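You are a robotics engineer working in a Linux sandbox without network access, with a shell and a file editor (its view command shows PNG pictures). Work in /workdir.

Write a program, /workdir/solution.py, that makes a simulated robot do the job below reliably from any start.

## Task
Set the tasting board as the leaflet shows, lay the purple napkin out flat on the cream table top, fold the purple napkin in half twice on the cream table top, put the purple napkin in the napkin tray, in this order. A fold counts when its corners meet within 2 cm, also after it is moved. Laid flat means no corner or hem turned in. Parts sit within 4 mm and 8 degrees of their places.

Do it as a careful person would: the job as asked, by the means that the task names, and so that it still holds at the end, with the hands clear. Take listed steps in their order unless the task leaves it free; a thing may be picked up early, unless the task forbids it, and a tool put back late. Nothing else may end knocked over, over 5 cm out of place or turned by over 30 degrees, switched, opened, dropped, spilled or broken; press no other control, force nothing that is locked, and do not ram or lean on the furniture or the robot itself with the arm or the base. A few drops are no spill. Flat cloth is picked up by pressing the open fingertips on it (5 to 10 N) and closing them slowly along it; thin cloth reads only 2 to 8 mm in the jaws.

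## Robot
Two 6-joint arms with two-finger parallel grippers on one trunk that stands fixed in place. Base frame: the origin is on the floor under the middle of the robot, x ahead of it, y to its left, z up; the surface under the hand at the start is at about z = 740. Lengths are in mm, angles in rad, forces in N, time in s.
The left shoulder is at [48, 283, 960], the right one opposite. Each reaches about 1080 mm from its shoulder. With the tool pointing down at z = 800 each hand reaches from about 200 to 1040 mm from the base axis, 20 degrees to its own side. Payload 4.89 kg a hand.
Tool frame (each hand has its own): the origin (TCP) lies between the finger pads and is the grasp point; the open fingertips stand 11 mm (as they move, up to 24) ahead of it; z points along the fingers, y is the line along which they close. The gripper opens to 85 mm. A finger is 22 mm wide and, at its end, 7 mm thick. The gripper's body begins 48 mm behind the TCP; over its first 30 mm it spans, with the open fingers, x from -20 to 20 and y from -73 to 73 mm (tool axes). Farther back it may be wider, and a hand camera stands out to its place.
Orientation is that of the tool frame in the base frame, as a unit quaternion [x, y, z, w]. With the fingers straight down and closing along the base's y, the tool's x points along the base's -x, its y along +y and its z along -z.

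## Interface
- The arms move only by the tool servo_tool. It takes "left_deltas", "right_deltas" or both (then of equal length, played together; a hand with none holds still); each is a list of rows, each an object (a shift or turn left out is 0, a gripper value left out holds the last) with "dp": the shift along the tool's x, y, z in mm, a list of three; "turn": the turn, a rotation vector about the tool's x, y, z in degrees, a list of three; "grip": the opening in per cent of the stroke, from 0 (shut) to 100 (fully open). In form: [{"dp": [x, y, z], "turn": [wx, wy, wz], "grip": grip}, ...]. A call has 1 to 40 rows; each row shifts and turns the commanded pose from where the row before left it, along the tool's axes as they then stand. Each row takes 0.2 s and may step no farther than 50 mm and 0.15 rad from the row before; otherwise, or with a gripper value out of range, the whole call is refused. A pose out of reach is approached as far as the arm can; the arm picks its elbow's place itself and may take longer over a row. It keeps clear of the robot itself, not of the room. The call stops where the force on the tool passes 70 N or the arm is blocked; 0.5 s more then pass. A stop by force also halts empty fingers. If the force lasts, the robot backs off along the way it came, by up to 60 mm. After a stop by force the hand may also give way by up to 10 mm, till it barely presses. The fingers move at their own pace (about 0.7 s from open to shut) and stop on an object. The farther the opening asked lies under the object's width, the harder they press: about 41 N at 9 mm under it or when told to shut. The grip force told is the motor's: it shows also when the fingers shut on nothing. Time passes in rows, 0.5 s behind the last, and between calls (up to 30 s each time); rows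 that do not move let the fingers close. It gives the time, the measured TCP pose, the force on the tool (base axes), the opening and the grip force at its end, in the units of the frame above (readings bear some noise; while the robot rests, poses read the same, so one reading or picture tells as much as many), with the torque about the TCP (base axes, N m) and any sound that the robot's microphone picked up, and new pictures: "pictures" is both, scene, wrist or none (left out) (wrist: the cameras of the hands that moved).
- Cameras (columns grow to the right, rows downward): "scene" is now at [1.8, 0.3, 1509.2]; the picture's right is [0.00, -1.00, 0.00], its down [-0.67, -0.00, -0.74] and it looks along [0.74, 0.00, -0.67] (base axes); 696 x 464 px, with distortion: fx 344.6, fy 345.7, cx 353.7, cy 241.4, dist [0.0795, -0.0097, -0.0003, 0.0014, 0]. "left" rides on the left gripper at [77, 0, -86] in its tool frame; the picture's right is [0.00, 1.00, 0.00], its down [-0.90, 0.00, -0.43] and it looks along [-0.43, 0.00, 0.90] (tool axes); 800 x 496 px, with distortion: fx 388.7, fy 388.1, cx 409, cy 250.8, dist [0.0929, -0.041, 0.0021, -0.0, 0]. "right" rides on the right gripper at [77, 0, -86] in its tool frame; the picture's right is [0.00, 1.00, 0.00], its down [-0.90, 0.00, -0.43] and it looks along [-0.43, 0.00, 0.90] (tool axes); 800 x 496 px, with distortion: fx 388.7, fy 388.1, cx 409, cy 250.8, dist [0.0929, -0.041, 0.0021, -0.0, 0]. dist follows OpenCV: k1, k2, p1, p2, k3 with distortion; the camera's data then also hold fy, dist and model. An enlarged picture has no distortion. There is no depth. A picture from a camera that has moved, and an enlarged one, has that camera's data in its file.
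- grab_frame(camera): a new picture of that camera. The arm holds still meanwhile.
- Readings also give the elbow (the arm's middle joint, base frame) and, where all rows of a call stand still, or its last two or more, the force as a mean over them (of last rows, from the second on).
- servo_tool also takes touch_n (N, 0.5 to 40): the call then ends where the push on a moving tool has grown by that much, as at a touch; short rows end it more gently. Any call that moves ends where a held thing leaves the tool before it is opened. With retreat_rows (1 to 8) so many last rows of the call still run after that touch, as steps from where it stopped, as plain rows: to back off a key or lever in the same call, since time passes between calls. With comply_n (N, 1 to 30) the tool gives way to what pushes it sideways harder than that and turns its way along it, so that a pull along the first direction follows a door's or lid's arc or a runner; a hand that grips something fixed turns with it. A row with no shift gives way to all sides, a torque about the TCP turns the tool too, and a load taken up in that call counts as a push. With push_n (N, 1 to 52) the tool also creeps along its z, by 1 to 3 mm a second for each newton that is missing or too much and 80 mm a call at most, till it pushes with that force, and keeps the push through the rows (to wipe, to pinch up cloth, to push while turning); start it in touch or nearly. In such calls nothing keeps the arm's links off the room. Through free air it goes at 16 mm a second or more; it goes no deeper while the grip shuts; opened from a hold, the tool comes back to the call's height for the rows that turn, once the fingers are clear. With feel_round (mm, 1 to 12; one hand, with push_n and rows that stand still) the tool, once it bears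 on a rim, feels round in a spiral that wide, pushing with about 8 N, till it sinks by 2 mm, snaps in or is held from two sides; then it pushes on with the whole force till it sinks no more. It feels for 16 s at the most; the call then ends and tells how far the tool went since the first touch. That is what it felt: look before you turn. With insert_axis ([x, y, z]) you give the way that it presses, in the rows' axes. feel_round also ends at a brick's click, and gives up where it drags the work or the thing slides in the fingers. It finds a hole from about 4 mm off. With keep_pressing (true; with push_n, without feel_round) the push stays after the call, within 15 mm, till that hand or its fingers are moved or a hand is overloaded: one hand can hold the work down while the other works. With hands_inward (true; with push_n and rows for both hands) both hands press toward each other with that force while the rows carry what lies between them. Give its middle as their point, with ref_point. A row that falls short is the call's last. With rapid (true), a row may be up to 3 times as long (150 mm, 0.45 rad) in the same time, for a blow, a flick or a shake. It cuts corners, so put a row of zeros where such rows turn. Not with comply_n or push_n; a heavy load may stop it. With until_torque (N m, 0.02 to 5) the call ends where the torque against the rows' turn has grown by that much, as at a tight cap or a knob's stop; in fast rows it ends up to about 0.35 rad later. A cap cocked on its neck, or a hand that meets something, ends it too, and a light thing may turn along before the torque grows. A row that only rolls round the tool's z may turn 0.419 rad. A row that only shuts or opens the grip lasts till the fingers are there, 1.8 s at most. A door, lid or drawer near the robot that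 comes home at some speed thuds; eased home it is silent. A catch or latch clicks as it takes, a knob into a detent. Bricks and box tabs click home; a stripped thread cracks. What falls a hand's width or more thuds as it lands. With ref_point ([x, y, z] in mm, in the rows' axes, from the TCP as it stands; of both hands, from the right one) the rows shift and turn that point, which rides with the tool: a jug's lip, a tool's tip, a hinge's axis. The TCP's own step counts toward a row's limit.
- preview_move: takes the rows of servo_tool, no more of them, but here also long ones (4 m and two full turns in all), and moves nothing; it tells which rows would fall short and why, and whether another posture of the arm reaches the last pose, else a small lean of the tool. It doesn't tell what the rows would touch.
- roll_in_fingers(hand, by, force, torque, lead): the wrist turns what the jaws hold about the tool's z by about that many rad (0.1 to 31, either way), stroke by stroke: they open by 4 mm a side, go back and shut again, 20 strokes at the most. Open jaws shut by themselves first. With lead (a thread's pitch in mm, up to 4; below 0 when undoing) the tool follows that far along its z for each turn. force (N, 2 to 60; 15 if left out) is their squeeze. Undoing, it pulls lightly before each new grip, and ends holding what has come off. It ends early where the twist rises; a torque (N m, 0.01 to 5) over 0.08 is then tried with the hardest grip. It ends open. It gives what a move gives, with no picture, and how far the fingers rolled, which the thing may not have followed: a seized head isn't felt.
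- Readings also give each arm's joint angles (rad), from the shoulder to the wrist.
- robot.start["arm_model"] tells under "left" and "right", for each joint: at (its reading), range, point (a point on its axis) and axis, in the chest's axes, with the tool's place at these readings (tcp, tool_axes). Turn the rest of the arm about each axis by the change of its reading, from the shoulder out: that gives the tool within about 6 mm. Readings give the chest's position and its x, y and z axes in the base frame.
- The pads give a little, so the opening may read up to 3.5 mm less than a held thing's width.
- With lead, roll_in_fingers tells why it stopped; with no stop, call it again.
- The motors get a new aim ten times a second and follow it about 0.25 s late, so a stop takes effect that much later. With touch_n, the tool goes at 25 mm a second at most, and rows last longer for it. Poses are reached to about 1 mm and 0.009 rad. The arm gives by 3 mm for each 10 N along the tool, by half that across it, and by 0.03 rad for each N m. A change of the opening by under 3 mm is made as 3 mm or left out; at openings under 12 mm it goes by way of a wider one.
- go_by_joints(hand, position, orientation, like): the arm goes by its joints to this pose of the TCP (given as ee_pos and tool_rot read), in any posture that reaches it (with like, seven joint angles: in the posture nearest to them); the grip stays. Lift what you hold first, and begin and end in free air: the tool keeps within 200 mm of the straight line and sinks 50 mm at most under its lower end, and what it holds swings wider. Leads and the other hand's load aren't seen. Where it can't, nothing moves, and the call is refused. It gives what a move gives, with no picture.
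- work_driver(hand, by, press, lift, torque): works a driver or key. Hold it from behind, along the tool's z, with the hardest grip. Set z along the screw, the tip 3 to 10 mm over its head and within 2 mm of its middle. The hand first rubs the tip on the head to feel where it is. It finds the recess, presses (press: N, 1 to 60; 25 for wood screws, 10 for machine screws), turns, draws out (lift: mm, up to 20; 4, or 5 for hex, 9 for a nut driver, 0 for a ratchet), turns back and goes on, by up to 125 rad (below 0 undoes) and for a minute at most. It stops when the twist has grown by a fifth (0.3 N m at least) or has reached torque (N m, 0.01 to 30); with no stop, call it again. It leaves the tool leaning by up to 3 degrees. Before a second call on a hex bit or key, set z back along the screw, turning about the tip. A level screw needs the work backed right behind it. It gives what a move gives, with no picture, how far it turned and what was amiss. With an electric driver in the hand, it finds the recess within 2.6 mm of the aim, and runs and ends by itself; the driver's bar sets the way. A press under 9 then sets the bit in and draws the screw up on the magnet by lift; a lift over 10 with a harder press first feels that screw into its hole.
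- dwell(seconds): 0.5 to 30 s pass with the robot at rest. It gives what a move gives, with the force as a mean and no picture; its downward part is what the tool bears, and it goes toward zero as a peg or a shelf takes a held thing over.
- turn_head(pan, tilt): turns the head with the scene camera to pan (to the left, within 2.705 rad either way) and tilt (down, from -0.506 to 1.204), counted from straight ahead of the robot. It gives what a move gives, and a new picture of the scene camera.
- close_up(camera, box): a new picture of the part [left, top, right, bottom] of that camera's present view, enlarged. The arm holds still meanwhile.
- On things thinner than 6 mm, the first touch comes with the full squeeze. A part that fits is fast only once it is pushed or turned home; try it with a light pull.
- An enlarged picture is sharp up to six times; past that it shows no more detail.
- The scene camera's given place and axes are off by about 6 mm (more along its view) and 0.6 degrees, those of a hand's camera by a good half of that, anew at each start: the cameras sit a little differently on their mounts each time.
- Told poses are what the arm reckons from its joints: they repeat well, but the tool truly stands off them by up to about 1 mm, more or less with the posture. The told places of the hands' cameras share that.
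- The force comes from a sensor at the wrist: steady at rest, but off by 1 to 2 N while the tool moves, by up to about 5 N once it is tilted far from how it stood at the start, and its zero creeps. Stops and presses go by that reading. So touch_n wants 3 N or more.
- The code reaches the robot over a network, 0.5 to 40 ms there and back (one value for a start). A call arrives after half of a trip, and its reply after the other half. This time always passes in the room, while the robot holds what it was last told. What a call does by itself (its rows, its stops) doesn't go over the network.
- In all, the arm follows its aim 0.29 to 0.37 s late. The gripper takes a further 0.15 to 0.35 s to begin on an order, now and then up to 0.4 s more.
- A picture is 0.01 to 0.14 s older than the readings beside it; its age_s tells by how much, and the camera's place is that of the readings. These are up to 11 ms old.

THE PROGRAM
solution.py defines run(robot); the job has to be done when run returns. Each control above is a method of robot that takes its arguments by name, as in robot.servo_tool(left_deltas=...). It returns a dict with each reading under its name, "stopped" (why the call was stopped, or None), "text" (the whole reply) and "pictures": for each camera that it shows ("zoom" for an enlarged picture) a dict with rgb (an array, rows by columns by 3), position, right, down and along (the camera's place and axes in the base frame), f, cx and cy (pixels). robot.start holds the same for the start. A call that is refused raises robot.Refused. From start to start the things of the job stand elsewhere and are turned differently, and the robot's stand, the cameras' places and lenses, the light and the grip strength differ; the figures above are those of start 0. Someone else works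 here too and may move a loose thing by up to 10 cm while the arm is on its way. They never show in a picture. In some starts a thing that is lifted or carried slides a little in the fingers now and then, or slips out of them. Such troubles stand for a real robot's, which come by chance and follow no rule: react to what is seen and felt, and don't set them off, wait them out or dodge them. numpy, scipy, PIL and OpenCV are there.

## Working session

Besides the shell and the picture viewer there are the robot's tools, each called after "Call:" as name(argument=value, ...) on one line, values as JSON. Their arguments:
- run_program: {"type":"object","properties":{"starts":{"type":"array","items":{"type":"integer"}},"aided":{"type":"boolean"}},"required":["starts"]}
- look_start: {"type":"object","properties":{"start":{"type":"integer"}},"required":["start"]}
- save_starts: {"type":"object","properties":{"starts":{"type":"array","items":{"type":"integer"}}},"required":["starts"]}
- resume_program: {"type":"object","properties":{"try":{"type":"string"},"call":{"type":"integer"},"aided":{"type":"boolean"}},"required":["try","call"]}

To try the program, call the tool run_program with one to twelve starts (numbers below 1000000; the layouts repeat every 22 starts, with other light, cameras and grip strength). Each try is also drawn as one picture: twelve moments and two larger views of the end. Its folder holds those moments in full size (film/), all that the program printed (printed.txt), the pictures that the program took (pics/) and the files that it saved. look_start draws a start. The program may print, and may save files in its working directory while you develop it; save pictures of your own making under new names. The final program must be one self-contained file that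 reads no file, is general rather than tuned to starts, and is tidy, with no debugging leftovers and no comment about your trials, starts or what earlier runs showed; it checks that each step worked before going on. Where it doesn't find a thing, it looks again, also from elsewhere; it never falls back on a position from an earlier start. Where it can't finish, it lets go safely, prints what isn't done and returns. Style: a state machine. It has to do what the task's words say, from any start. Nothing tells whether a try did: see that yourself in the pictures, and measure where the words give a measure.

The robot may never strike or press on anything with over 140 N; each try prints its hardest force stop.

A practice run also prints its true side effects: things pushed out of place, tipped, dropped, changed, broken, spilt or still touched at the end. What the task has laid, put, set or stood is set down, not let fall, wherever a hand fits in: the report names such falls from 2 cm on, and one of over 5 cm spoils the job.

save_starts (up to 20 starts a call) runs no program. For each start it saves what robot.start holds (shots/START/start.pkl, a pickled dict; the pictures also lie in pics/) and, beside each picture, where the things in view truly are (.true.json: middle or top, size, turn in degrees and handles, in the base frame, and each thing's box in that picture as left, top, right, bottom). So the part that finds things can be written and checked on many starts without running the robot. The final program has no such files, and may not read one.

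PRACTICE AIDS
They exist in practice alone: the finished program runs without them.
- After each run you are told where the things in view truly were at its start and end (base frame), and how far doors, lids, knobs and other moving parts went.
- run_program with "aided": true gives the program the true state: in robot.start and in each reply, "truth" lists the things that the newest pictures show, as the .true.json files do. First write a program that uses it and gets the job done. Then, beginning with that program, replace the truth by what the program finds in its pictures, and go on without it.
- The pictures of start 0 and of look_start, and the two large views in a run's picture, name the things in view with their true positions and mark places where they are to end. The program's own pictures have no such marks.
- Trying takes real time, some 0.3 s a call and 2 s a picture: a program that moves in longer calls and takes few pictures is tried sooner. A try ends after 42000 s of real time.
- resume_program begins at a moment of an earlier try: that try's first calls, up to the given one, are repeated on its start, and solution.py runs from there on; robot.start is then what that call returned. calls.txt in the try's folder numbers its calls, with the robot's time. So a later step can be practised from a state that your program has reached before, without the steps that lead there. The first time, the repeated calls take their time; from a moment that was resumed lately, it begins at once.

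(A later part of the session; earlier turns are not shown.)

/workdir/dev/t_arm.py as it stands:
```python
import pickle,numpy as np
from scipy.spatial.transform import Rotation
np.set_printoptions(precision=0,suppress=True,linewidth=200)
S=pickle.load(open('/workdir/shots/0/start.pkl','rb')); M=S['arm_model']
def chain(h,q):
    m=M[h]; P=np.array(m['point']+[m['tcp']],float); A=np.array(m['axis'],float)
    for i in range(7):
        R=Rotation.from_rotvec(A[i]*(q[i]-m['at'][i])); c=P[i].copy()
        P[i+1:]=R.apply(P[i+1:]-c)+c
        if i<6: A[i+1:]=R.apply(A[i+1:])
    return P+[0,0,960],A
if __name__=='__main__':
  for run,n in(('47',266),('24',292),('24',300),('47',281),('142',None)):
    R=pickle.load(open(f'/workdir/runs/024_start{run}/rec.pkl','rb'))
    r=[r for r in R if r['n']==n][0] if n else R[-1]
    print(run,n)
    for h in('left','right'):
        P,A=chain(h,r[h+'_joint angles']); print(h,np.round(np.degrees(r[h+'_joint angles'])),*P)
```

```bash
cd /workdir; cat src/c_look.py
```

```text
# ------------------------------------------------------------------ seeing the napkin

class Sheet(namedtuple("Sheet", "corners lack bulge")):
    """A four-sided outline. Its corners run far left, near left, near right, far right.

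    lack is the most by which the cloth falls short of a corner, bulge how far it strays from a side.
    """

    @property
    def centre(self):
        return self.corners.mean(0)

    @property
    def near(self):
        return self.corners[1:3]

    @property
    def far(self):
        return self.corners[[0, 3]]

    @property
    def depths(self):
        return length(self.far - self.near)

    @property
    def widths(self):
        return length(self.corners[[0, 1]] - self.corners[[3, 2]])

    def misfit(self, depth, width):
        return abs(np.r_[self.depths - depth, self.widths - width]).max()


def table_front(view, guess, y):
    """The x of the table's front edge beside this y, or None."""
    xs = guess + np.arange(-24, 24, 0.5)
    pixels = view.pixels(raised(np.stack(np.meshgrid(xs, y + np.arange(-300, 301, 5)), -1), TABLE))
    light = view.read(view.light, pixels, np.nan)
    rise = np.nan_to_num(light[:, 8:] - light[:, :-8])
    clear = (rise.max(1) > 0.15) & (light[:, -1] > 0.6) & (view.read(view.mask("purple"), pixels).max(1) == 0)
    if clear.sum() < 8:
        return None
    weights = np.maximum(rise[clear] - 0.6 * rise[clear].max(1)[:, None], 0)
    return np.median(weights @ xs[4:-4] / weights.sum(1))


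def cloth_outline(view, around, z=TABLE + 2):
    """The outline of the purple cloth on the level z, anticlockwise in steps of 1 mm, or None."""
    steps = np.arange(-330.0, 330.0)
    grid = np.stack(np.meshgrid(steps, steps, indexing="ij"), -1) + around[:2]
    tint = view.saturation * (along(view.hue) @ along(np.mean(HUES["purple"][:2])))
    purple = view.mask("purple")
    if purple.sum() < 300:
        return None
    inside = view.read(cv2.dilate(np.uint8(purple), np.ones((5, 5))) * tint, view.pixels(raised(grid, z)))
    inside = cv2.morphologyEx(np.uint8(inside > 0.4 * np.median(tint[purple])), cv2.MORPH_CLOSE, np.ones((3, 3)))
    contours = cv2.findContours(inside, cv2.RETR_EXTERNAL, cv2.CHAIN_APPROX_NONE)[0]
    cells = max(contours, key=cv2.contourArea, default=np.zeros((1, 1, 2), np.int32))[:, 0]
    if cv2.contourArea(cells) < 5000:
        return None
    outline = grid[cells[:, 1], cells[:, 0]]
    outline = np.mean([np.roll(outline, shift, 0) for shift in range(-2, 3)], 0)
    way = np.r_[0, np.cumsum(length(np.diff(outline, axis=0)))]
    outline = np.stack([np.interp(np.arange(0, way[-1]), way, part) for part in outline.T], 1)
    return outline if cv2.contourArea(np.float32(outline), oriented=True) > 0 else outline[::-1]


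def in_full_view(view, outline, z):
    """Tells whether the view shows what lies all round the outline."""
    return len(outline) > 0 and view.visible(view.pixels(raised(outline[::4, None] + circle(6)[::6], z))).all()


def straight_part(points):
    """Middle, direction and greatest deviation of the line through points."""
    middle = points.mean(0)
    direction = np.linalg.svd(points - middle, full_matrices=False)[2][0]
    direction *= np.sign(direction @ (points[-1] - points[0]))
    return middle, direction, abs((points - middle) @ turned(direction, 90)).max()


def crossing(first, second):
    """Where two lines, each a point and a direction, meet."""
    steps = np.linalg.lstsq(np.c_[first[1], -second[1]], second[0] - first[0], rcond=None)[0]
    return first[0] + steps[0] * first[1]


def four_sided(outline):
    yaw = wrap(cv2.minAreaRect(np.float32(outline))[2], 90)
    rings = [np.roll(outline, -np.argmax(outline @ diagonal), 0) for diagonal in along(yaw + np.arange(45, 360, 90))]
    corners = np.array([crossing(straight_part(ring[-85:-22]), straight_part(ring[22:85])) for ring in rings])
    corners = np.clip(corners, outline.min(0) - 100, outline.max(0) + 100)
    away = length(outline[:, None] - corners)
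    strays = length(outline[::3, None] - traced(corners, 2)).min(1)
    return Sheet(corners, away.min(0).max(), strays[away[::3].min(1) > 22].max(initial=0))


def near_hem(outline):
    """The stretch of the outline, from left to right, that looks most like a whole hem facing the robot."""
    bends, turns = (wrap(heading(np.roll(outline, -span, 0) - outline) - heading(outline - np.roll(outline, span, 0)))
                    for span in (12, 35))
    tips = np.flatnonzero((bends > 18) & (bends == np.max([np.roll(bends, i) for i in range(-10, 11)], 0)))
    options = [(-np.inf, np.roll(outline, 100 - outline[:, 0].argmin(), 0)[:200])]
    for first, last in permutations(tips, 2):
        steps = (first + np.arange((last - first) % len(outline) + 1)) % len(outline)
        arc = outline[steps]
        if 90 < len(arc) < NAPKIN + 35 and length(arc[-1] - arc[0]) > 80:
            hull = np.int32(np.sort(cv2.convexHull(np.float32(arc), returnPoints=False).ravel()))
            hull = np.unique(np.r_[0, hull, len(arc) - 1])
            dent = max(((arc[a:b + 1] - arc[a]) @ turned(unit(arc[b] - arc[a]), 90)).max() for a, b in zip(hull, hull[1:]))
            options.append((min(len(arc), NAPKIN) + np.minimum(bends[[first, last]], 80).sum()
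                            - 7 * max(dent - 7, 0) - 3.5 * max(turns[steps[55:-55]].max(initial=0) - 62, 0)
                            + 170 * unit(arc[0] - arc[-1])[1], arc))
    return max(options, key=lambda option: option[0])[1]


def inward(outline, tip):
    """The way from a tip of the outline into the cloth."""
    ring = np.roll(outline, -length(outline - tip).argmin(), 0)
    return turned(unit(ring[14] - ring[-14]), 90)
```

```bash
cd /workdir; cat src/f_job.py | head -280
```

```text
# ------------------------------------------------------------------ the job

class Scene:
    """What is known of the things on the table, and the ways of looking for them."""

    SURVEY = ((660, 470, 0), (780, 400, 0), (800, 170, 0), (670, 90, 0))      # x, y to the own side, yaw

    def __init__(self, arms):
        self.arms = arms
        self.table = self.board = self.holder = self.tray = self.heap = None
        self.front = self.lane = None             # x of the table's edge, y of the napkin's work place
        self.cups, self.signs = {}, {}            # loose ones, by colour
        self.set_cups, self.set_signs = {}, {}    # colours on the board, by seat

    def look_round(self, hand, shift=0.0):
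        shots = []
        self.arms.park(other(hand))
        for x, y, yaw in self.SURVEY:
            pose = hand_pose((x + 0.3 * shift, SIDE[hand] * y + shift), TABLE + 290, yaw + 0.4 * shift)
            self.arms.travel({hand: within_reach(hand, pose)}, grip=STROKE)
            picture = self.arms.picture(hand)
            shots.append((picture, self.arms.pose(hand).rotation))
        error = mount_error([View(picture) for picture, _ in shots], self.arms.reading[hand + "_ee_pos"],
                            shots[-1][1], self.arms.width(hand))
        log("mount", hand, error) #DBG
        if error is not None:
            self.arms.mount[hand] = error
        return [View(picture, rotation.apply(self.arms.mount[hand])) for picture, rotation in shots]

    def survey(self):
        """Look at the whole table and find everything that is not set yet."""
        for shift in (0, -50, 50):
            views = self.look_round("left", shift) + self.look_round("right", shift)
            missing = self.take_stock(views)
            if not missing:
                return
        raise Stuck("not found: " + ", ".join(missing))

    def take_stock(self, views):
        if self.table is None:
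            self.table = find_table(views)
        self.tray = find_tray(views, self.table)
        self.heap = GRID[table_chart(views, "purple", TABLE + 15, self.table) > 0]
        self.board = find_board(views, self.table, self.holder)
        self.holder = find_holder(views, self.table, self.board)
        things = {"tray": self.tray, "board": self.board, "sign holder": self.holder}
        if self.holder is not None:
            self.signs = {colour: find_sign(views, colour, self.holder)
                          for colour in COLOURS if colour not in self.set_signs.values()}
        things.update({colour + " sign": pose for colour, pose in self.signs.items()})
        self.signs = {colour: pose for colour, pose in self.signs.items() if pose is not None}
        self.hide_signs(views)
        self.cups = {}
        for colour in COLOURS:
            if colour not in self.set_cups.values():
                things[colour + " cup"] = place = find_cup(views, colour, self.table, self.cups.values())
                if place is not None:
                    self.cups[colour] = place
        return [name for name, pose in things.items() if pose is None] + ["napkin"] * (len(self.heap) < 100)

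    def seat(self, seat, line):
        return np.r_[placed((seat, line), self.board), self.board[2]]

    def hide_signs(self, views):
        shapes = [placed(sign_shape(HOLDER_FLOOR), pose) for pose in self.signs.values()]
        if self.board is not None:
            shapes += [placed(sign_shape(BOARD_TOP - SEAT_DEPTH), self.seat(seat, SLOT_LINE)) for seat in self.set_signs]
        for view, shape in product(views, shapes):
            view.hide(shape)

    def blocks(self, *without):
        """The things that stand on the table, as obstacles."""
        foot = BOARD_TOP - SEAT_DEPTH
        blocks = {"tray": Block(self.tray, TRAY_SIZE, 0, TRAY_TOP), "board": Block(self.board, BOARD_SIZE, 0, BOARD_TOP),
                  "holder": Block(self.holder, HOLDER_SIZE, 0, TABLE + 16)}
        for colour, place in self.cups.items():
            blocks[colour + " cup"] = Block(np.r_[place, 0], (0, 0), CUP_RADIUS, TABLE + CUP_HEIGHT + 2)
        for colour, pose in self.signs.items():
            blocks[colour + " sign"] = Block(pose, SIGN_SIZE, 0, HOLDER_FLOOR + SIGN_HEIGHT)
        for seat, colour in self.set_cups.items():
            blocks[colour + " cup"] = Block(self.seat(seat, WELL_LINE), (0, 0), CUP_RADIUS, foot + CUP_HEIGHT + 2)
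        for seat, colour in self.set_signs.items():
            blocks[colour + " sign"] = Block(self.seat(seat, SLOT_LINE), SIGN_SIZE, 0, foot + SIGN_HEIGHT)
        if len(self.heap):
            centre, size, yaw = cv2.minAreaRect(np.float32(self.heap))
            blocks["napkin"] = Block(np.r_[centre, yaw], size, 0, TABLE + 66)
        return [block for name, block in blocks.items() if name not in without]

    def height_over(self, points, margin, *without):
        """Height of the tallest thing within the margin of these points."""
        return max([TABLE] + [block.top for block in self.blocks(*without)
                              if gap(points, block.pose, block.size).min() - block.radius < margin])

    def see_board(self, hand):
        """Look at the board again from where the hand is; tells whether it was where expected."""
        views = [self.arms.look(hand)]
        self.hide_signs(views)
        for seat in self.set_cups:
            views[0].hide(placed(cup_shape(BOARD_TOP - SEAT_DEPTH), self.seat(seat, WELL_LINE)))
        board = fit_board(views, self.board)
        if board is None:
            return False
        shift, self.board = length(board[:2] - self.board[:2]), board
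        return shift < 12

    def search_board(self):
        """Look for the board from higher up, past what the right hand holds."""
        views = []
        for shift in ((0, 0), (70, 130), (70, -130)):
            self.arms.travel({"right": within_reach("right", hand_pose(self.board[:2] + shift, TABLE + 250))}, step=28)
            views.append(self.arms.look("right"))
            views[-1].hide(prism(circle(32), -32, 45) + self.arms.pose("right").tip)
        board = find_board(views, self.table, self.holder)
        if board is None:
            raise Stuck("the board is not found")
        self.board = board

    def missing_parts(self):
        """Look down on the board; gives the seats whose sign, and those whose cup, is not seen in its place."""
        foot = BOARD_TOP - SEAT_DEPTH
        above = hand_pose(self.board[:2] - [30, 0], TABLE + 200, nearest(self.board[2] + 90, 0))
        self.arms.travel({"right": within_reach("right", above)}, grip=STROKE)
        self.see_board("right")
        view = self.arms.look("right")
        tops = ((self.set_signs, SLOT_LINE, raised(traced(rectangle((34, 1)), 2), foot + SIGN_HEIGHT)),
                (self.set_cups, WELL_LINE, cup_rim(foot)))
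        log("CHECK", [[round(float(view.shows(colour, placed(top, self.seat(seat, line)), 4)),2) for seat, colour in parts.items()] for parts, line, top in tops]) #DBG
        return [[seat for seat, colour in parts.items() if view.shows(colour, placed(top, self.seat(seat, line)), 4) < 0.6]
                for parts, line, top in tops]

    def see_holder(self, hand):
        views = [self.arms.look(hand)]
        holder = fit_holder(views, self.holder)
        if holder is None:
            holder = find_holder(views, self.table, self.board)
        if holder is not None:
            self.holder = holder
        return holder is not None

    def see_sign(self, hand, colour):
        views = [self.arms.look(hand)]
        holder = fit_holder(views, self.holder)
        pose = None if holder is None else find_sign(views, colour, holder)
        if pose is not None:
            self.holder, self.signs[colour] = holder, pose
        return pose is not None

    def see_cup(self, hand, colour):
        views = [self.arms.look(hand)]
        self.hide_signs(views)
        place = find_cup(views, colour, self.table, [place for name, place in self.cups.items() if name != colour])
        if place is None:
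            return False
        shift, self.cups[colour] = length(place - self.cups[colour]), place
        return shift < 15

    def see_front(self):
        """Find the table's front edge from close by."""
        guess = self.table[0] - TABLE_SIZE[0] / 2
        for y in self.lane + np.array([0, 150, -150]):
            self.arms.travel({"left": hand_pose((guess + 85, y), TABLE + 95)}, grip=STROKE)
            self.front = table_front(self.arms.look("left"), guess, y)
            log("FRONT", self.front) #DBG
            if self.front is not None:
                return
        raise Stuck("the table's edge is not found")

    def see_napkin(self, around=None, z=TABLE + 2):
        """Look straight down on the napkin; gives its whole outline."""
        around = np.array([self.front + NAPKIN / 2, self.lane]) if around is None else around
        for _ in range(4):
            above = within_reach("left", hand_pose(around - [60, 0], TABLE + 360))
            self.arms.travel({"left": above, "right": self.arms.home("right")}, TABLE + 200, grip=STROKE)
            view = self.arms.look("left")
            outline = cloth_outline(view, around, z)
            debug_napkin(outline) #DBG
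            if outline is None:
                self.survey()
                around = self.heap.mean(0)
            elif in_full_view(view, outline[outline[:, 0] > self.front + 15], z):
                seen = table_front(view, self.front, around[1])
                return outline + [0 if seen is None else self.front - seen, 0]
            else:
                around = np.maximum(outline.mean(0) + [40, 0], [self.front + NAPKIN / 2, -np.inf])
        raise Stuck("the napkin is not in full view")

    def see_tray(self, hand):
        view = self.arms.look(hand)
        view.hidden |= cv2.dilate(np.uint8(view.mask("purple")), np.ones((9, 9)))
        tray = find_tray([view], self.table)
        if tray is not None:
            self.tray = tray
        return tray is not None


class BoardWork:
    """The states that set the tasting board. Each returns the next state."""

    HOLDS = sorted((Hold(*parts) for parts in product(HANDS[::-1], WEBS, TILTS)),
                   key=lambda hold: abs(hold.tilt) + 0.2 * abs(hold.web))

    def survey(self):
        self.count("look over the table", 12)
        self.scene.survey()
        return self.next_on_board if self.orders else self.read_leaflet

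    def read_leaflet(self):
        self.arms.park(*HANDS)
        back = self.scene.table[0] + TABLE_SIZE[0] / 2 + 70
        for shift in (0, 250, -250, 500, -500):
            wide = View(self.arms.picture("scene"))
            y = self.scene.table[1] + shift
            region = wide.pixels([[back, y + 260, TABLE + 330], [back, y - 260, TABLE + 20]])
            view = self.arms.enlarged("scene", wide, region, 0)
            corners = find_plan(view)
            if corners is not None:
                view = self.arms.enlarged("scene", wide, wide.pixels(view.origin + 1e3 * view.rays(corners)), 25)
                corners = find_plan(view)
            self.orders = None if corners is None else read_plan(view, corners)
            log("leaflet", self.orders) #DBG
            if self.orders:
                return self.next_on_board
        raise Stuck("the leaflet cannot be read")

    def next_on_board(self):
        scene = self.scene
        if not scene.set_signs and not self.board_at_hand():
            return self.clear_place
        if len(scene.set_signs) < len(SEATS):
            return self.set_sign
        return self.set_cup if len(scene.set_cups) < len(SEATS) else self.check_board

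    # -- bringing the board to the front right, where the hand reaches it and the napkin has room

    def board_at_hand(self):
        board, table = self.scene.board, self.scene.table
        return board[0] < table[0] - 80 and board[1] < table[1] - 400

    def board_place(self):
        """The place for the board, and the cups that stand in its way."""
        scene, options = self.scene, []
        fixed = scene.blocks("board", *(colour + " cup" for colour in COLOURS))
        for x, y, yaw in product(range(-218, -99, 10), range(-500, -429, 10), range(-110, -69, 10)):
            pose = np.array([scene.table[0] + x, scene.table[1] + y, yaw])
            if gap(placed(rectangle(BOARD_SIZE), pose), scene.table, TABLE_SIZE).max() < -19:
                cups = [colour for colour, place in scene.cups.items() if gap(place, pose, BOARD_SIZE) < CUP_RADIUS + 24]
                room = min(clearance(raised(placed(traced(rectangle(BOARD_SIZE), 15), pose), TABLE), fixed), 35)
                options.append((100 * len(cups) - 20 * room + 0.5 * y + 0.1 * x + abs(yaw + 90), pose, cups))
        return min(options, key=lambda option: option[0])[1:]

    def clear_place(self):
        scene = self.scene
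        place, cups = self.board_place()
        if not cups:
            return self.fetch_board
        self.count("make room for the board", 10)
        colour = cups[0]
        spots = GRID[::3, ::3].reshape(-1, 2)
        blocks = scene.blocks(colour + " cup") + [Block(place, BOARD_SIZE, 0, BOARD_TOP)]
        room = np.min([gap(spots, block.pose, block.size) - block.radius for block in blocks]
                      + [10 - gap(spots, scene.table, TABLE_SIZE)], 0)
        cost = (length(spots - scene.cups[colour]) - 12 * np.minimum(room, 66)
                + 20 * np.maximum(length(spots - SHOULDERS["right"]) - 830, 0))
        spot = spots[cost.argmin()]
        held = self.take_cup(colour)
        if held is None:
            return self.survey
        target = held.at(spot)
        if not self.carry(target, CUP_HEIGHT - self.CUP_DIP, 45, colour + " cup"):
            return self.lost
        self.lower(target, 22)
        self.let_go(62, 35)
        scene.cups[colour] = spot
        return self.clear_place

    def take_board(self, hold):
        """Look at the board from close by and grip it; tells whether the hand holds it."""
        arms, scene, hand = self.arms, self.scene, hold.hand
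```

```bash
cd /workdir; cat src/f_job.py | tail -n +281; cat src/e_plan.py
```

```text
        arms.park(other(hand))
        grip, = board_hands([scene.board], hold)
        above = hand_pose(grip.tip[:2] - [40, 0], grip.tip[2] + 110, grip.yaw)
        arms.travel({hand: within_reach(hand, above)}, grip=STROKE)
        if not scene.see_board(hand):
            return False
        grip, = board_hands([scene.board], hold)
        arms.move(hand, within_reach(hand, grip.at(z=FREE_HEIGHT)), grip.at(z=grip.tip[2] + 25), grip=WEBS[hold.web])
        arms.settle(hand, grip.at(z=grip.tip[2] + 25))
        if arms.move(hand, grip, touch_n=8):
            arms.grip(hand, 0)
            if arms.holds(hand, *((12, 23) if abs(hold.web) > 100 else (26, 42))):
                return True
        self.let_go(WEBS[hold.web], 25, hand)
        self.failed_holds.append((hold, scene.board))
        return False

    def usable_holds(self):
        """The holds that have not failed where the board now lies, and those of them that can carry it."""
        failed = [hold for hold, board in self.failed_holds if length(board - self.scene.board) < 12]
        holds = [hold for hold in self.HOLDS if hold not in failed]
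        return holds, [hold for hold in holds if hold.hand == "right" and hold.web == 0 and abs(hold.tilt) <= 30]

    def fetch_board(self):
        self.count("bring the board within reach", 14)
        scene = self.scene
        way = board_way(scene.board, self.board_place()[0])
        swept = np.vstack([placed(traced(rectangle(BOARD_SIZE), 20), pose) for pose in board_way(way[0], way[-1], 25)])
        lift = scene.height_over(swept, 15, "board") - TABLE + 16
        hold = next((hold for hold in self.usable_holds()[1] if strain(way, hold, scene.blocks("board"), lift) < 0), None)
        log("carry", hold, lift, way[0], way[-1]) #DBG
        if hold is None:
            return self.slide_board
        if not self.take_board(hold):
            return self.survey
        path = board_hands(board_way(scene.board, way[-1]), hold, lift)
        if not self.lead(path, 25):
            return self.lost
        self.lower(path[-1].at(z=path[-1].tip[2] - lift), 15)
        self.let_go(WEBS[hold.web], 25)
        scene.board = way[-1]
        self.arms.travel({"right": hand_pose(scene.board[:2], TABLE + 190)}, grip=STROKE)
        return self.next_on_board if scene.see_board("right") else self.survey

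    def slide_board(self):
        scene = self.scene
        plan = plan_slide(scene.board, scene.blocks("board"), scene.table, *self.usable_holds())
        log("slide", plan and (plan[0], plan[1][0], plan[1][-1])) #DBG
        if plan is None:
            raise Stuck("the board is out of reach")
        hold, way = plan
        if not self.take_board(hold):
            return self.survey
        self.arms.move(hold.hand, *board_hands(board_way(scene.board, way[-1]), hold), step=14)
        self.let_go(WEBS[hold.web], 25, hold.hand)
        scene.board = way[-1]
        above = hand_pose(scene.board[:2] - [120, 0], TABLE + 170)
        self.arms.travel({hold.hand: within_reach(hold.hand, above)}, grip=STROKE)
        return self.fetch_board if scene.see_board(hold.hand) else self.survey

    # -- what the right hand does with signs and cups

    CUP_DIP, SIGN_DIP = 26.0, 42.0        # how far the fingertips reach down beside them
    CUP_WIDTH = (2 * CUP_RADIUS - 4.5, 2 * CUP_RADIUS + 3)

    def carry(self, target, hanging, margin, name):
        """Take what the hand holds to above the target, no higher than the things on the way ask for."""
        now = self.arms.pose("right")
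        poses = [now.toward(target, share) for share in np.linspace(0, 1, int(length(target.tip - now.tip) / 25) + 2)]
        tops = np.array([self.scene.height_over(pose.tip[None], margin + 25, name) for pose in poses])
        heights = np.maximum.accumulate(np.maximum(tops + hanging + np.where(tops > TABLE, 24, 12), now.tip[2]))
        path = [within_reach("right", pose.at(z=z)) for pose, z in zip(poses, heights)]
        return self.lead(path[:1], 10) and self.lead(path, 28)

    def lead(self, path, step):
        """Move what the right hand holds; tells whether it is still held."""
        width = self.arms.width("right")
        return self.arms.move("right", *path, step=step) and self.arms.holds("right", width - 3, width + 3)

    def lower(self, pose, above, force=4, step=2.5):
        """Go down to the pose, the last part by touch; tells how far above it the hand stopped."""
        start = pose.at(z=min(pose.tip[2] + above, self.arms.pose("right").tip[2]))
        self.arms.move("right", start, step=15)
        self.arms.settle("right", start, 0.4)
        self.arms.move("right", pose.at(z=pose.tip[2] - 4), step=step, touch_n=force)
        return self.arms.pose("right").tip[2] - pose.tip[2]

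    def sink(self, seated, nudges):
        """Let the held part down at the pose, then at small shifts from it, until it sinks into its seat."""
        for nudge in nudges:
            short = self.lower(seated.at(seated.tip[:2] + turned(nudge, seated.yaw)), SEAT_DEPTH + 3, step=1.5)
            log("SINK", nudge, short, self.arms.pose("right").tip[:2] - seated.tip[:2]) #DBG
            if short < 3:
                return True
            if not self.lead([self.arms.pose("right").at(z=seated.tip[2] + SEAT_DEPTH + 3)], 5):
                break
        return False

    def feel_top(self, beside):
        """Touch the board's top with the held part, which may have slid in the fingers, and rise a little.

        Gives the hand's height at which the part is seated.
        """
        self.lower(beside.at(z=beside.tip[2] + SEAT_DEPTH), 24)
        z = self.arms.pose("right").tip[2]
        log("TOP", z - beside.tip[2] - SEAT_DEPTH) #DBG
        self.arms.move("right", beside.at(z=z + 3), step=4)
        return z - SEAT_DEPTH

    def over_seat(self, seated, hanging, margin, name):
        """Carry the held part to its seat, wherever the board now is; seated() gives the hand's pose there."""
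        for _ in range(3):
            if not self.carry(seated(), hanging, margin, name):
                return False
            if self.scene.see_board("right"):
                return True
            self.scene.search_board()
        raise Stuck("the board cannot be made out")

    def let_go(self, opening, rise, hand="right"):
        self.arms.grip(hand, opening)
        now = self.arms.pose(hand)
        self.arms.move(hand, now.at(z=now.tip[2] + rise), step=15)

    def lost(self):
        """Something has left the fingers: open them and look over the table again."""
        self.let_go(50, 40)
        return self.survey

    def best_grip(self, place, z, yaws, opening, name):
        """The most upright grip with one of these yaws that the arm reaches and the fingers have room for."""
        blocks, options = self.scene.blocks(name), []
        for yaw, tilt in product(yaws, (0, 6, -6, 12, -12, 18, -18, 25, -25)):
            pose = hand_pose(place, z, yaw, tilt * along(yaw))
            if overreach("right", pose.at(z=z + 35)) < -2:
                room = clearance(hand_points(pose, opening), blocks)
                options.append((abs(tilt) + 0.03 * abs(yaw) - 4 * min(room, 12), pose))
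        if not options:
            raise Stuck("the " + name + " is out of reach")
        return min(options, key=lambda option: option[0])[1]

    def take_cup(self, colour):
        """Look at a cup from above and grip it; gives the hand's pose, or None."""
        arms, scene = self.arms, self.scene
        arms.park("left")
        z = TABLE + CUP_HEIGHT - self.CUP_DIP
        grip = self.best_grip(scene.cups[colour], z, range(-90, 91, 10), 66, colour + " cup")
        arms.travel({"right": within_reach("right", grip.at(z=FREE_HEIGHT))}, grip=STROKE)
        if not scene.see_cup("right", colour):
            return None
        grip = grip.at(scene.cups[colour])
        arms.move("right", grip.at(z=z + 30), grip=66, step=25)
        arms.settle("right", grip.at(z=z + 30))
        if arms.move("right", grip, touch_n=5):
            arms.grip("right", 2 * CUP_RADIUS - 6.5)
            if arms.holds("right", *self.CUP_WIDTH):
                return grip
        self.let_go(66, 35)
        return None

    def set_sign(self):
        self.count("set the signs", 12)
        arms, scene = self.arms, self.scene
        seat, colour = next(pair for pair in zip(SEATS, self.orders[0]) if pair[0] not in scene.set_signs)
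        arms.park("left")
        sign = scene.signs[colour]
        facing = hand_pose(sign[:2] - turned((0, 25), sign[2]), FREE_HEIGHT, sign[2] + 90)
        arms.travel({"right": within_reach("right", facing)}, grip=STROKE)
        if not scene.see_sign("right", colour):
            return self.survey
        sign = scene.signs[colour]
        turn = wrap(scene.board[2] - sign[2])
        yaws = [yaw for yaw in (sign[2], sign[2] + 180) if abs(nearest(yaw + turn, 0, 360)) < 150]
        grip = self.best_grip(sign[:2], HOLDER_FLOOR + SIGN_HEIGHT - self.SIGN_DIP, yaws, 24, colour + " sign")
        above = grip.at(z=grip.tip[2] + self.SIGN_DIP + 7)
        arms.move("right", within_reach("right", grip.at(z=FREE_HEIGHT)), above, grip=24)
        arms.settle("right", above)
        if arms.move("right", grip, touch_n=5):
            arms.settle("right", grip)
            arms.grip("right", 0)
        if not arms.holds("right", 1, 7):
            return self.lost
        del scene.signs[colour]

        def in_slot(aside=0.0):
            slot = scene.seat(seat, SLOT_LINE - aside)
            turn = wrap(slot[2] - sign[2])
            yaw = nearest(grip.yaw + turn, 0, 360)
            return hand_pose(slot[:2] + aside * along(yaw), BOARD_TOP - SEAT_DEPTH + SIGN_HEIGHT - self.SIGN_DIP,
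                             yaw, turned(grip.lean, turn))

        if not (self.lead([grip.at(z=grip.tip[2] + 14)], 5)
                and self.over_seat(in_slot, SIGN_HEIGHT - self.SIGN_DIP, 30, colour + " sign")
                and self.insert_sign(seat, in_slot(8.0))):
            return self.lost
        self.let_go(24, self.SIGN_DIP + 10)
        scene.set_signs[seat] = colour
        return self.next_on_board

    def insert_sign(self, seat, beside):
        """Hold the sign beside its slot, see the way from there and sink it in; False if it is lost."""
        arms, scene = self.arms, self.scene
        for nudges in (((0, 0), (0, 0.7), (0, -0.7)), ((0, 0), (0.9, 0), (-0.9, 0)), ((0, 0), (0, 1.4), (0, -1.4))):
            z = self.feel_top(beside)
            view, tip = arms.look("right"), arms.pose("right").tip
            way = way_to_slot(view, scene.seat(seat, SLOT_LINE), raised(tip, BOARD_TOP + tip[2] - z - SEAT_DEPTH))
            if arms.holds("right", 1, 7) and self.sink(beside.at(tip[:2] + way, z), nudges):
                return True
            if not arms.holds("right", 1, 7):
                return False
        raise Stuck("a sign does not go into its slot")

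    def set_cup(self):
        self.count("set the cups", 12)
        scene = self.scene
        seat, colour = next(pair for pair in zip(SEATS, self.orders[1]) if pair[0] not in scene.set_cups)
        grip = self.take_cup(colour)
        if grip is None:
            return self.survey
        del scene.cups[colour]

        def in_well():
            well = scene.seat(seat, WELL_LINE)
            yaw = nearest(well[2] + 90, 0)
            return hand_pose(well[:2], grip.tip[2] + BOARD_TOP - SEAT_DEPTH - TABLE, yaw, turned(grip.lean, yaw - grip.yaw))

        if not (self.over_seat(in_well, CUP_HEIGHT - self.CUP_DIP, 45, colour + " cup") and self.insert_cup(in_well())):
            return self.lost
        self.let_go(60, self.CUP_DIP + 15)
        scene.set_cups[seat] = colour
        return self.next_on_board

    def insert_cup(self, seated):
        """Let the cup down into its well, feeling for it if it meets the rim; False if it is lost."""
        short = self.lower(seated, SEAT_DEPTH + 22, step=3)
        log("CUP short", short) #DBG
        if short < 3:
            return True
        if not self.lead([seated.at(z=seated.tip[2] + short + SEAT_DEPTH + 3)], 5):
            return False
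        z = self.feel_top(seated.at(seated.tip[:2] + turned((0, 7), seated.yaw)))
        nudges = [(0, 0), *(1.5 * along(np.arange(90, 450, 60))), *(2.8 * along(np.arange(0, 360, 45)))]
        if self.sink(seated.at(z=z), nudges) or not self.arms.holds("right", *self.CUP_WIDTH):
            return self.arms.holds("right", *self.CUP_WIDTH)
        raise Stuck("a cup does not go into its well")

    def check_board(self):
        scene = self.scene
        scene.survey()
        signs, cups = scene.missing_parts()
        if not (signs or cups):
            self.done.add(SET)
            return self.make_room
        self.count("set the board", 3)
        for parts, seats in ((scene.set_signs, signs), (scene.set_cups, cups)):
            for seat in seats:
                del parts[seat]
        return self.survey


# ------------------------------------------------------------------ planning the board's way

WEBS = {0.0: 66, 75.0: 66, -75.0: 66, 141.0: 50, -141.0: 50}      # walls beside the wells: opening to take them
WEB_DIP = 8.5
TILTS = (0, 10, -10, 20, -20, 30, -30, 38, -38, 45, -45)
Hold = namedtuple("Hold", "hand web tilt")


def board_hands(way, hold, lift=0.0):
    """The hand's poses along the board's way: on a wall, leaning across it, its lowest corner dipped in a well."""
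    tilt = np.radians(max(abs(hold.tilt), 1e-3))
    ahead, behind = min(WEB_DIP / np.tan(tilt), 22 * np.cos(tilt)), WEB_DIP * np.tan(tilt)
    across = WELL_LINE + np.sign(hold.tilt) * (11 * np.cos(tilt) - (ahead - behind) / 2)
    yaw = nearest(way[0][2] + 90, 0)
    return [hand_pose(placed((hold.web, across), board), BOARD_TOP - WEB_DIP + 11 * np.sin(tilt) + lift,
                      yaw + board[2] - way[0][2], hold.tilt * along(board[2] + 90)) for board in way]


def board_way(start, end, count=10):
    return np.linspace(start, np.r_[end[:2], nearest(end[2], start[2])], count)


def strain(way, hold, blocks, lift=0.0):
    """By how much the hand lacks reach or room to lead the board along the way; negative if it has both."""
    poses = board_hands(way, hold)
    lack = 3 + max(overreach(hold.hand, pose.at(z=pose.tip[2] + max(lift, 25))) for pose in poses)
    if lack > 0:
        return lack
    low = np.vstack([hand_points(pose, WEBS[hold.web]) for pose in ([poses[0], poses[-1]] if lift else poses)])
    return max(lack, 6 - clearance(low, blocks))


def board_room(board, blocks, table):
    """Least distances of the board from the blocks and from the table's edges."""
    outline = placed(traced(rectangle(BOARD_SIZE), 10), board)
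    inside = min(gap(block.pose[:2], board, BOARD_SIZE) - block.radius for block in blocks)
    return np.array([min(clearance(raised(outline, TABLE), blocks), inside), -gap(outline, table, TABLE_SIZE).max()])


def plan_slide(board, blocks, table, holds, carry):
    """A hold and a straight way that slide the board to where a carrying hold gets at it best."""
    def cost(pose):
        return (max(min(strain([pose], hold, blocks, 90) for hold in carry), -10)
                + 0.04 * length(pose[:2] - board[:2]) + 0.15 * abs(pose[2] - board[2]))

    margins = np.minimum(board_room(board, blocks, table) - 3, (22, 14))
    ends = [board + step for step in product(range(-140, 21, 20), range(-240, 81, 20), range(-50, 51, 10))]
    ends = [end for end in ends if (board_room(end, blocks, table) > margins).all()]
    holds = [hold for hold in holds if strain([board], hold, blocks) < 0]
    costs = np.array([cost(end) for end in ends])
    for index in np.argsort(costs)[:(costs < max(cost(board) - 3, 0)).sum()]:
        way = board_way(board, ends[index])
        if length(way[-1] - board) > 0 and all((board_room(pose, blocks, table) > margins).all() for pose in way):
            for hold in holds:
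                if strain(way, hold, blocks) < 0:
                    return hold, way
    return None
```

```bash
cd /workdir; cat dev/dbg.py dev/x5.py dev/mock.py dev/t_arm2.py dev/ed.py
```

```text
# ---- debugging harness (not part of the final program)
import time, pickle, traceback
np.set_printoptions(precision=1, suppress=True, linewidth=200)
LOG=open('log.txt','w'); T0=time.time()
def log(*a): print(*[np.round(x,2) if isinstance(x,float) else x for x in a],file=LOG,flush=True)
class Spy:
    def __init__(s,robot):
        s.r=robot; s.start=robot.start; s.Refused=robot.Refused; s.n=0; s.rec=[]; s.truth={}; s.note('start',{},robot.start)
    def note(s,name,kw,L):
        T=L.get('truth') or []
        if T:
            s.now=T
            for nm in set(t['name'] for t in T):
                new=[t for t in T if t['name']==nm]
                s.truth[nm]=new
        if L.get('pictures'): s.rec.append(dict(n=s.n,cams=list(L['pictures']),**{k:v for k,v in L.items() if k not in('pictures','text','arm_model')}))
        if name in('servo_tool','dwell'):
            hs=[h for h in HANDS if h+'_deltas' in kw] or HANDS
            log(' #%d t%.1f w%.0f'%(s.n,L['time_s'],time.time()-T0),*['%s%s F%s w%.1f g%.0f'%(h[0],L[h+'_ee_pos'],L[h+'_force'],L[h+'_grip_width'],L[h+'_grasp_force']) for h in hs],*[k for k in kw if 'deltas' not in k],(L['stopped'] or '')[:70],*[l[:140] for l in L['text'].split('\n') if any(w in l for w in('reach','clear of','short','sound','thud','click'))])
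        elif name!='start': log(' #%d'%s.n,name,kw.get('camera',''))
    def __getattr__(s,name):
        f=getattr(s.r,name)
        def g(**kw):
            s.n+=1; L=f(**kw)
            s.note(name,kw,L)
            return L
        return g
_Arms=Arms
class Arms(_Arms):
    def __init__(s,robot):
        global SPY
        SPY=Spy(robot); _Arms.__init__(s,SPY)
def tr(name,key='centre'): return [t for t in SPY.truth.get(name,[]) if key in t]
def trpose(t): return np.array([*t['centre'][:2],t['yaw']],float)
def I(a): return np.round(a).astype(int).tolist()
VARIANT=dict(open=0,push=9,inset=22,sweep=12,lead=0)
def debug_napkin(outline,tag='look'):
    for t in getattr(SPY,'now',[]):
        if t['name']=='purple napkin': log('   NAP',tag,I(t['own_corners']),t['lies_open'],t['top_z'])
def debug_hands(tag):
    SPY.grab_frame(camera='scene'); debug_napkin(None,tag)
def debug_start(job,state): return state
def debug_end(job):
    pickle.dump(SPY.rec,open('rec.pkl','wb')); log('END',time.time()-T0)
_run=run
def run(robot):
    try: _run(robot)
    except Exception:
        log(traceback.format_exc()); print(traceback.format_exc()[-600:]); debug_end(None)

def debug_start(job,state):
    k=int(round(SPY.start['pictures']['scene']['f']*10))
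    VARIANT.update(open=(0,16)[k%2],inset=(20,28)[k//2%2],sweep=(4,22)[k//4%2]); log('VAR',VARIANT); print(*VARIANT.values())
    def rigid():
        s=state
        try:
            while s!=job.make_room:
                log("STATE", s.__name__); s=s()
        except Stuck as e:
            print('RIGID STUCK',e); log('RIGID STUCK',e); job.withdraw()
        return job.make_room
    return rigid
"""dry run: kinematic robot, synthetic sights"""
import sys,pickle,os
os.chdir('/tmp'); exec(open('/workdir/solution.py').read())
from runs import load,pic
import layouts
class Robot:
    class Refused(Exception): pass
    def __init__(s):
        s.start=pickle.load(open('/workdir/shots/17/start.pkl','rb')); s.L=dict(s.start); s.t=0; s.worst=-99
    def servo_tool(s,**k):
        L=s.L=dict(s.L,stopped=None,text='',pictures={})
        for h in HANDS:
            for r in k.get(h+'_deltas',[]):
                R=Rotation.from_quat(L[h+'_tool_rot']); dp=np.array(r.get('dp',[0,0,0.])); tn=np.radians(r.get('turn',[0,0,0.]))
                assert length(dp)<=50 and length(tn)<=.15,(dp,tn)
                L[h+'_ee_pos']=np.array(L[h+'_ee_pos'])+R.apply(dp); L[h+'_tool_rot']=(R*Rotation.from_rotvec(tn)).as_quat()
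                if 'grip' in r:
                    assert 0<=r['grip']<=100; L[h+'_grip_width']=max(r['grip']*.85,HOLD[0]); L[h+'_grasp_force']=30*(r['grip']*.85<HOLD[0])
                    if abs(r['grip']*.85-41.5)<.1: L[h+'_grip_width']=47; L[h+'_grasp_force']=20
            if h+'_deltas' in k: assert 1<=len(k[h+'_deltas'])<=40
        s.t+=.5+.2*max(len(k.get(h+'_deltas',[])) for h in HANDS); L['time_s']=s.t
        if 'pictures' in k: L['pictures']=s.start['pictures']
        return L
    def grab_frame(s,camera): return dict(s.L,pictures=s.start['pictures'])
HOLD=[5]
T=layouts.truth(4); P=lambda n:[np.r_[t['centre'][:2],t['yaw']].astype(float) for t in T if t['name']==n and 'centre' in t]
def rectout(c,s,yaw=0): return traced(placed(rectangle(s),np.r_[c,yaw]),1)
def sights(job):
    s=job.scene; l=lambda:s.lane
    o=traced(np.array([[830,l()+60],[680,l()+110],[640,l()],[690,l()-90],[820,l()-50.]]),1); yield o
    yield traced(np.array([[780,l()+60],[597,l()+143],[597,l()-143],[780,l()-50.]]),1)
    yield rectout((700,l()),(290,290)); yield rectout((730,l()),(290,290),2); yield rectout((695,l()),(286,290))
    yield rectout((765,l()),(145,290)); yield rectout((733,l()),(290,145)); yield rectout((693,l()),(290,145)); yield rectout((765,l()),(145,145)); yield rectout((615,l()),(145,145)); yield rectout(s.tray[:2],(145,145),s.tray[2])
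def debug_start(job,state):
    s=job.scene; s.table=np.array([860,-100,0.]); s.tray=P('napkin tray')[0]; s.holder=P('sign holder')[0]; s.board=np.array([642,-600,-90.]); s.heap=rectout((780,-30),(150,150))
    s.cups={c:np.array([700.+60*i,-330]) for i,c in enumerate(COLOURS)}; s.signs={c:np.r_[placed((60*i-90,0),s.holder),s.holder[2]] for i,c in enumerate(COLOURS)}
    job.orders=[COLOURS,COLOURS]; g=sights(job)
    for n in 'see_board see_sign see_cup see_tray survey'.split(): setattr(s,n,lambda *a:True)
    s.missing_parts=lambda:([],[]); globals()['way_to_slot']=lambda *a:np.array([8.,8])
    def sh(h): HOLD[0]=16; return True
    def sf(): s.front=570.; HOLD[0]=2
    s.see_holder=sh; s.see_front=sf; s.see_napkin=lambda *a:(job.arms.travel({'left':hand_pose((655,s.lane),1100),'right':job.arms.home('right')},grip=85),next(g))[1]
    return job.next_on_board
def debug_hands(t): pass
r=Robot(); run(r); print(r.t); LOG.close(); os.system("grep -v '^ #' /tmp/log.txt | cut -c1-150 | uniq | tail -%s"%(sys.argv[1] if sys.argv[1:] else 50))
from t_arm import *
from scipy.optimize import least_squares
exec(''.join(open('/workdir/src/'+f).read() for f in('a_head.py','d_arm.py')))
def fk(h,q):
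    m=M[h]; P,A=chain(h,q); R=Rotation.identity()
    for i in range(7): R=R*Rotation.from_rotvec(np.array(m['axis'][i])*(q[i]-m['at'][i]))
    return P,R*Rotation.from_matrix(np.array(m['tool_axes']).T)
def ik(h,pose,q0=None):
    q=np.array(M[h]['at'],float); start=hand_pose((678,SIDE[h]*300),1030,0)
    for s in np.linspace(0,1,6):
        p=start.toward(pose,s)
        def f(x):
            P,R=fk(h,np.insert(x,2,0)); return np.r_[P[-1]-(p.tip-24*p.axis),200*(R*p.rotation.inv()).as_rotvec()]
        r=least_squares(f,np.delete(q,2)); q=np.insert(r.x,2,0)
    return q,fk(h,q)[0],r.cost
def segs(h,P):
    n=unit(P[1]-P[0]); inner=P[3]
    return dict(upper=(P[1],P[3]+130*n),elbowcap=(P[3],P[3]+160*n),fore=(P[3],P[4]),w1=(P[4],P[5]),w2=(P[5],P[6]+unit(P[6]-P[7])*100),tool=(P[6]+unit(P[6]-P[7])*130,P[6]-unit(P[6]-P[7])*40))
def dist(a,b):
    t=np.linspace(0,1,25)[:,None]; return length((a[0]+(a[1]-a[0])*t)[:,None]-(b[0]+(b[1]-b[0])*t)).min()
def report(tag,poses):
    Q={h:ik(h,poses[h]) for h in HANDS}; G={h:segs(h,Q[h][1]) for h in HANDS}
    d=sorted((round(dist(a,b)),ka,kb) for ka,a in G['left'].items() for kb,b in G['right'].items())
    print(tag,d[0],'elbows',[x for x in d if x[1] in('upper','elbowcap') or x[2] in('upper','elbowcap')][0],'q5',np.degrees([Q[h][0][4] for h in HANDS]),'cost',round(Q['left'][2]+Q['right'][2]))
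def tcp(p,yaw,lean=(0,0)):
    q=hand_pose(p[:2],p[2],yaw,lean); return q._replace(tip=q.tip+24*q.axis)
def sc(l,r,lean=65,splay=0): return {h:tcp(p,-SIDE[h]*(90+splay),lean*along(-SIDE[h]*splay)) for h,p in zip(HANDS,(l,r))}
if __name__=='__main__':
    report('47 #274 ok  ',sc((547,54,880),(545,-62,880)))
    report('47 #275 conf',sc((506,53,788),(507,-63,778)))
    report('41 #345 conf',sc((511,59,811),(511,-58,811)))
    report('41 #347 conf',sc((540,58,758),(541,-58,756)))
    report('271 conf    ',sc((510,79,806),(510,-79,806)))
    report('94 conf     ',sc((511,30,809),(511,-87,809)))
    report('70 ok       ',sc((505,-13,800),(505,-129,800)))
    report('70 ok       ',sc((505,-13,737),(505,-129,737)))
    report('31 full ok  ',sc((505,113,800),(505,-143,800)))
    report('31 full ok  ',sc((505,113,737),(505,-143,737)))
    report('47 turn ok  ',dict(left=tcp((829,-5,757),-180),right=tcp((639,-5,757),0)))
    report('47 rise conf',dict(left=tcp((826,-5,937),-180),right=tcp((638,-6,965),0)))
    report('24 turn conf',dict(left=tcp((835,127,757),-175),right=tcp((643,110,757),5)))
    report('142 conf    ',dict(left=tcp((829,139,757),-175),right=tcp((638,135,757),0)))
    report('142 limit   ',dict(left=tcp((829,139,894),-175),right=tcp((635,112,898),0)))

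    print()
    for lane in(0,-60,-170):
      for lean,splay,x in((65,0,506),(65,10,506),(65,15,506),(65,20,506),(55,0,510),(55,10,510),(55,15,510),(65,10,530)):
        for z in(790,737): report(f'lane {lane} lean {lean} splay {splay} x {x} z {z}',sc((x,lane+58+22*np.sin(np.radians(splay)),z),(x,lane-58-22*np.sin(np.radians(splay)),z),lean,splay))
def sub(f,a,b,n=1):
    f='/workdir/'+f; s=open(f).read(); assert a in s,(f,a); open(f,'w').write(s.replace(a,b,n))
def between(f,a,b,new):
    f='/workdir/'+f; s=open(f).read(); i=s.index(a); j=s.index(b,i) if b else len(s); open(f,'w').write(s[:i]+new+s[j:])
```

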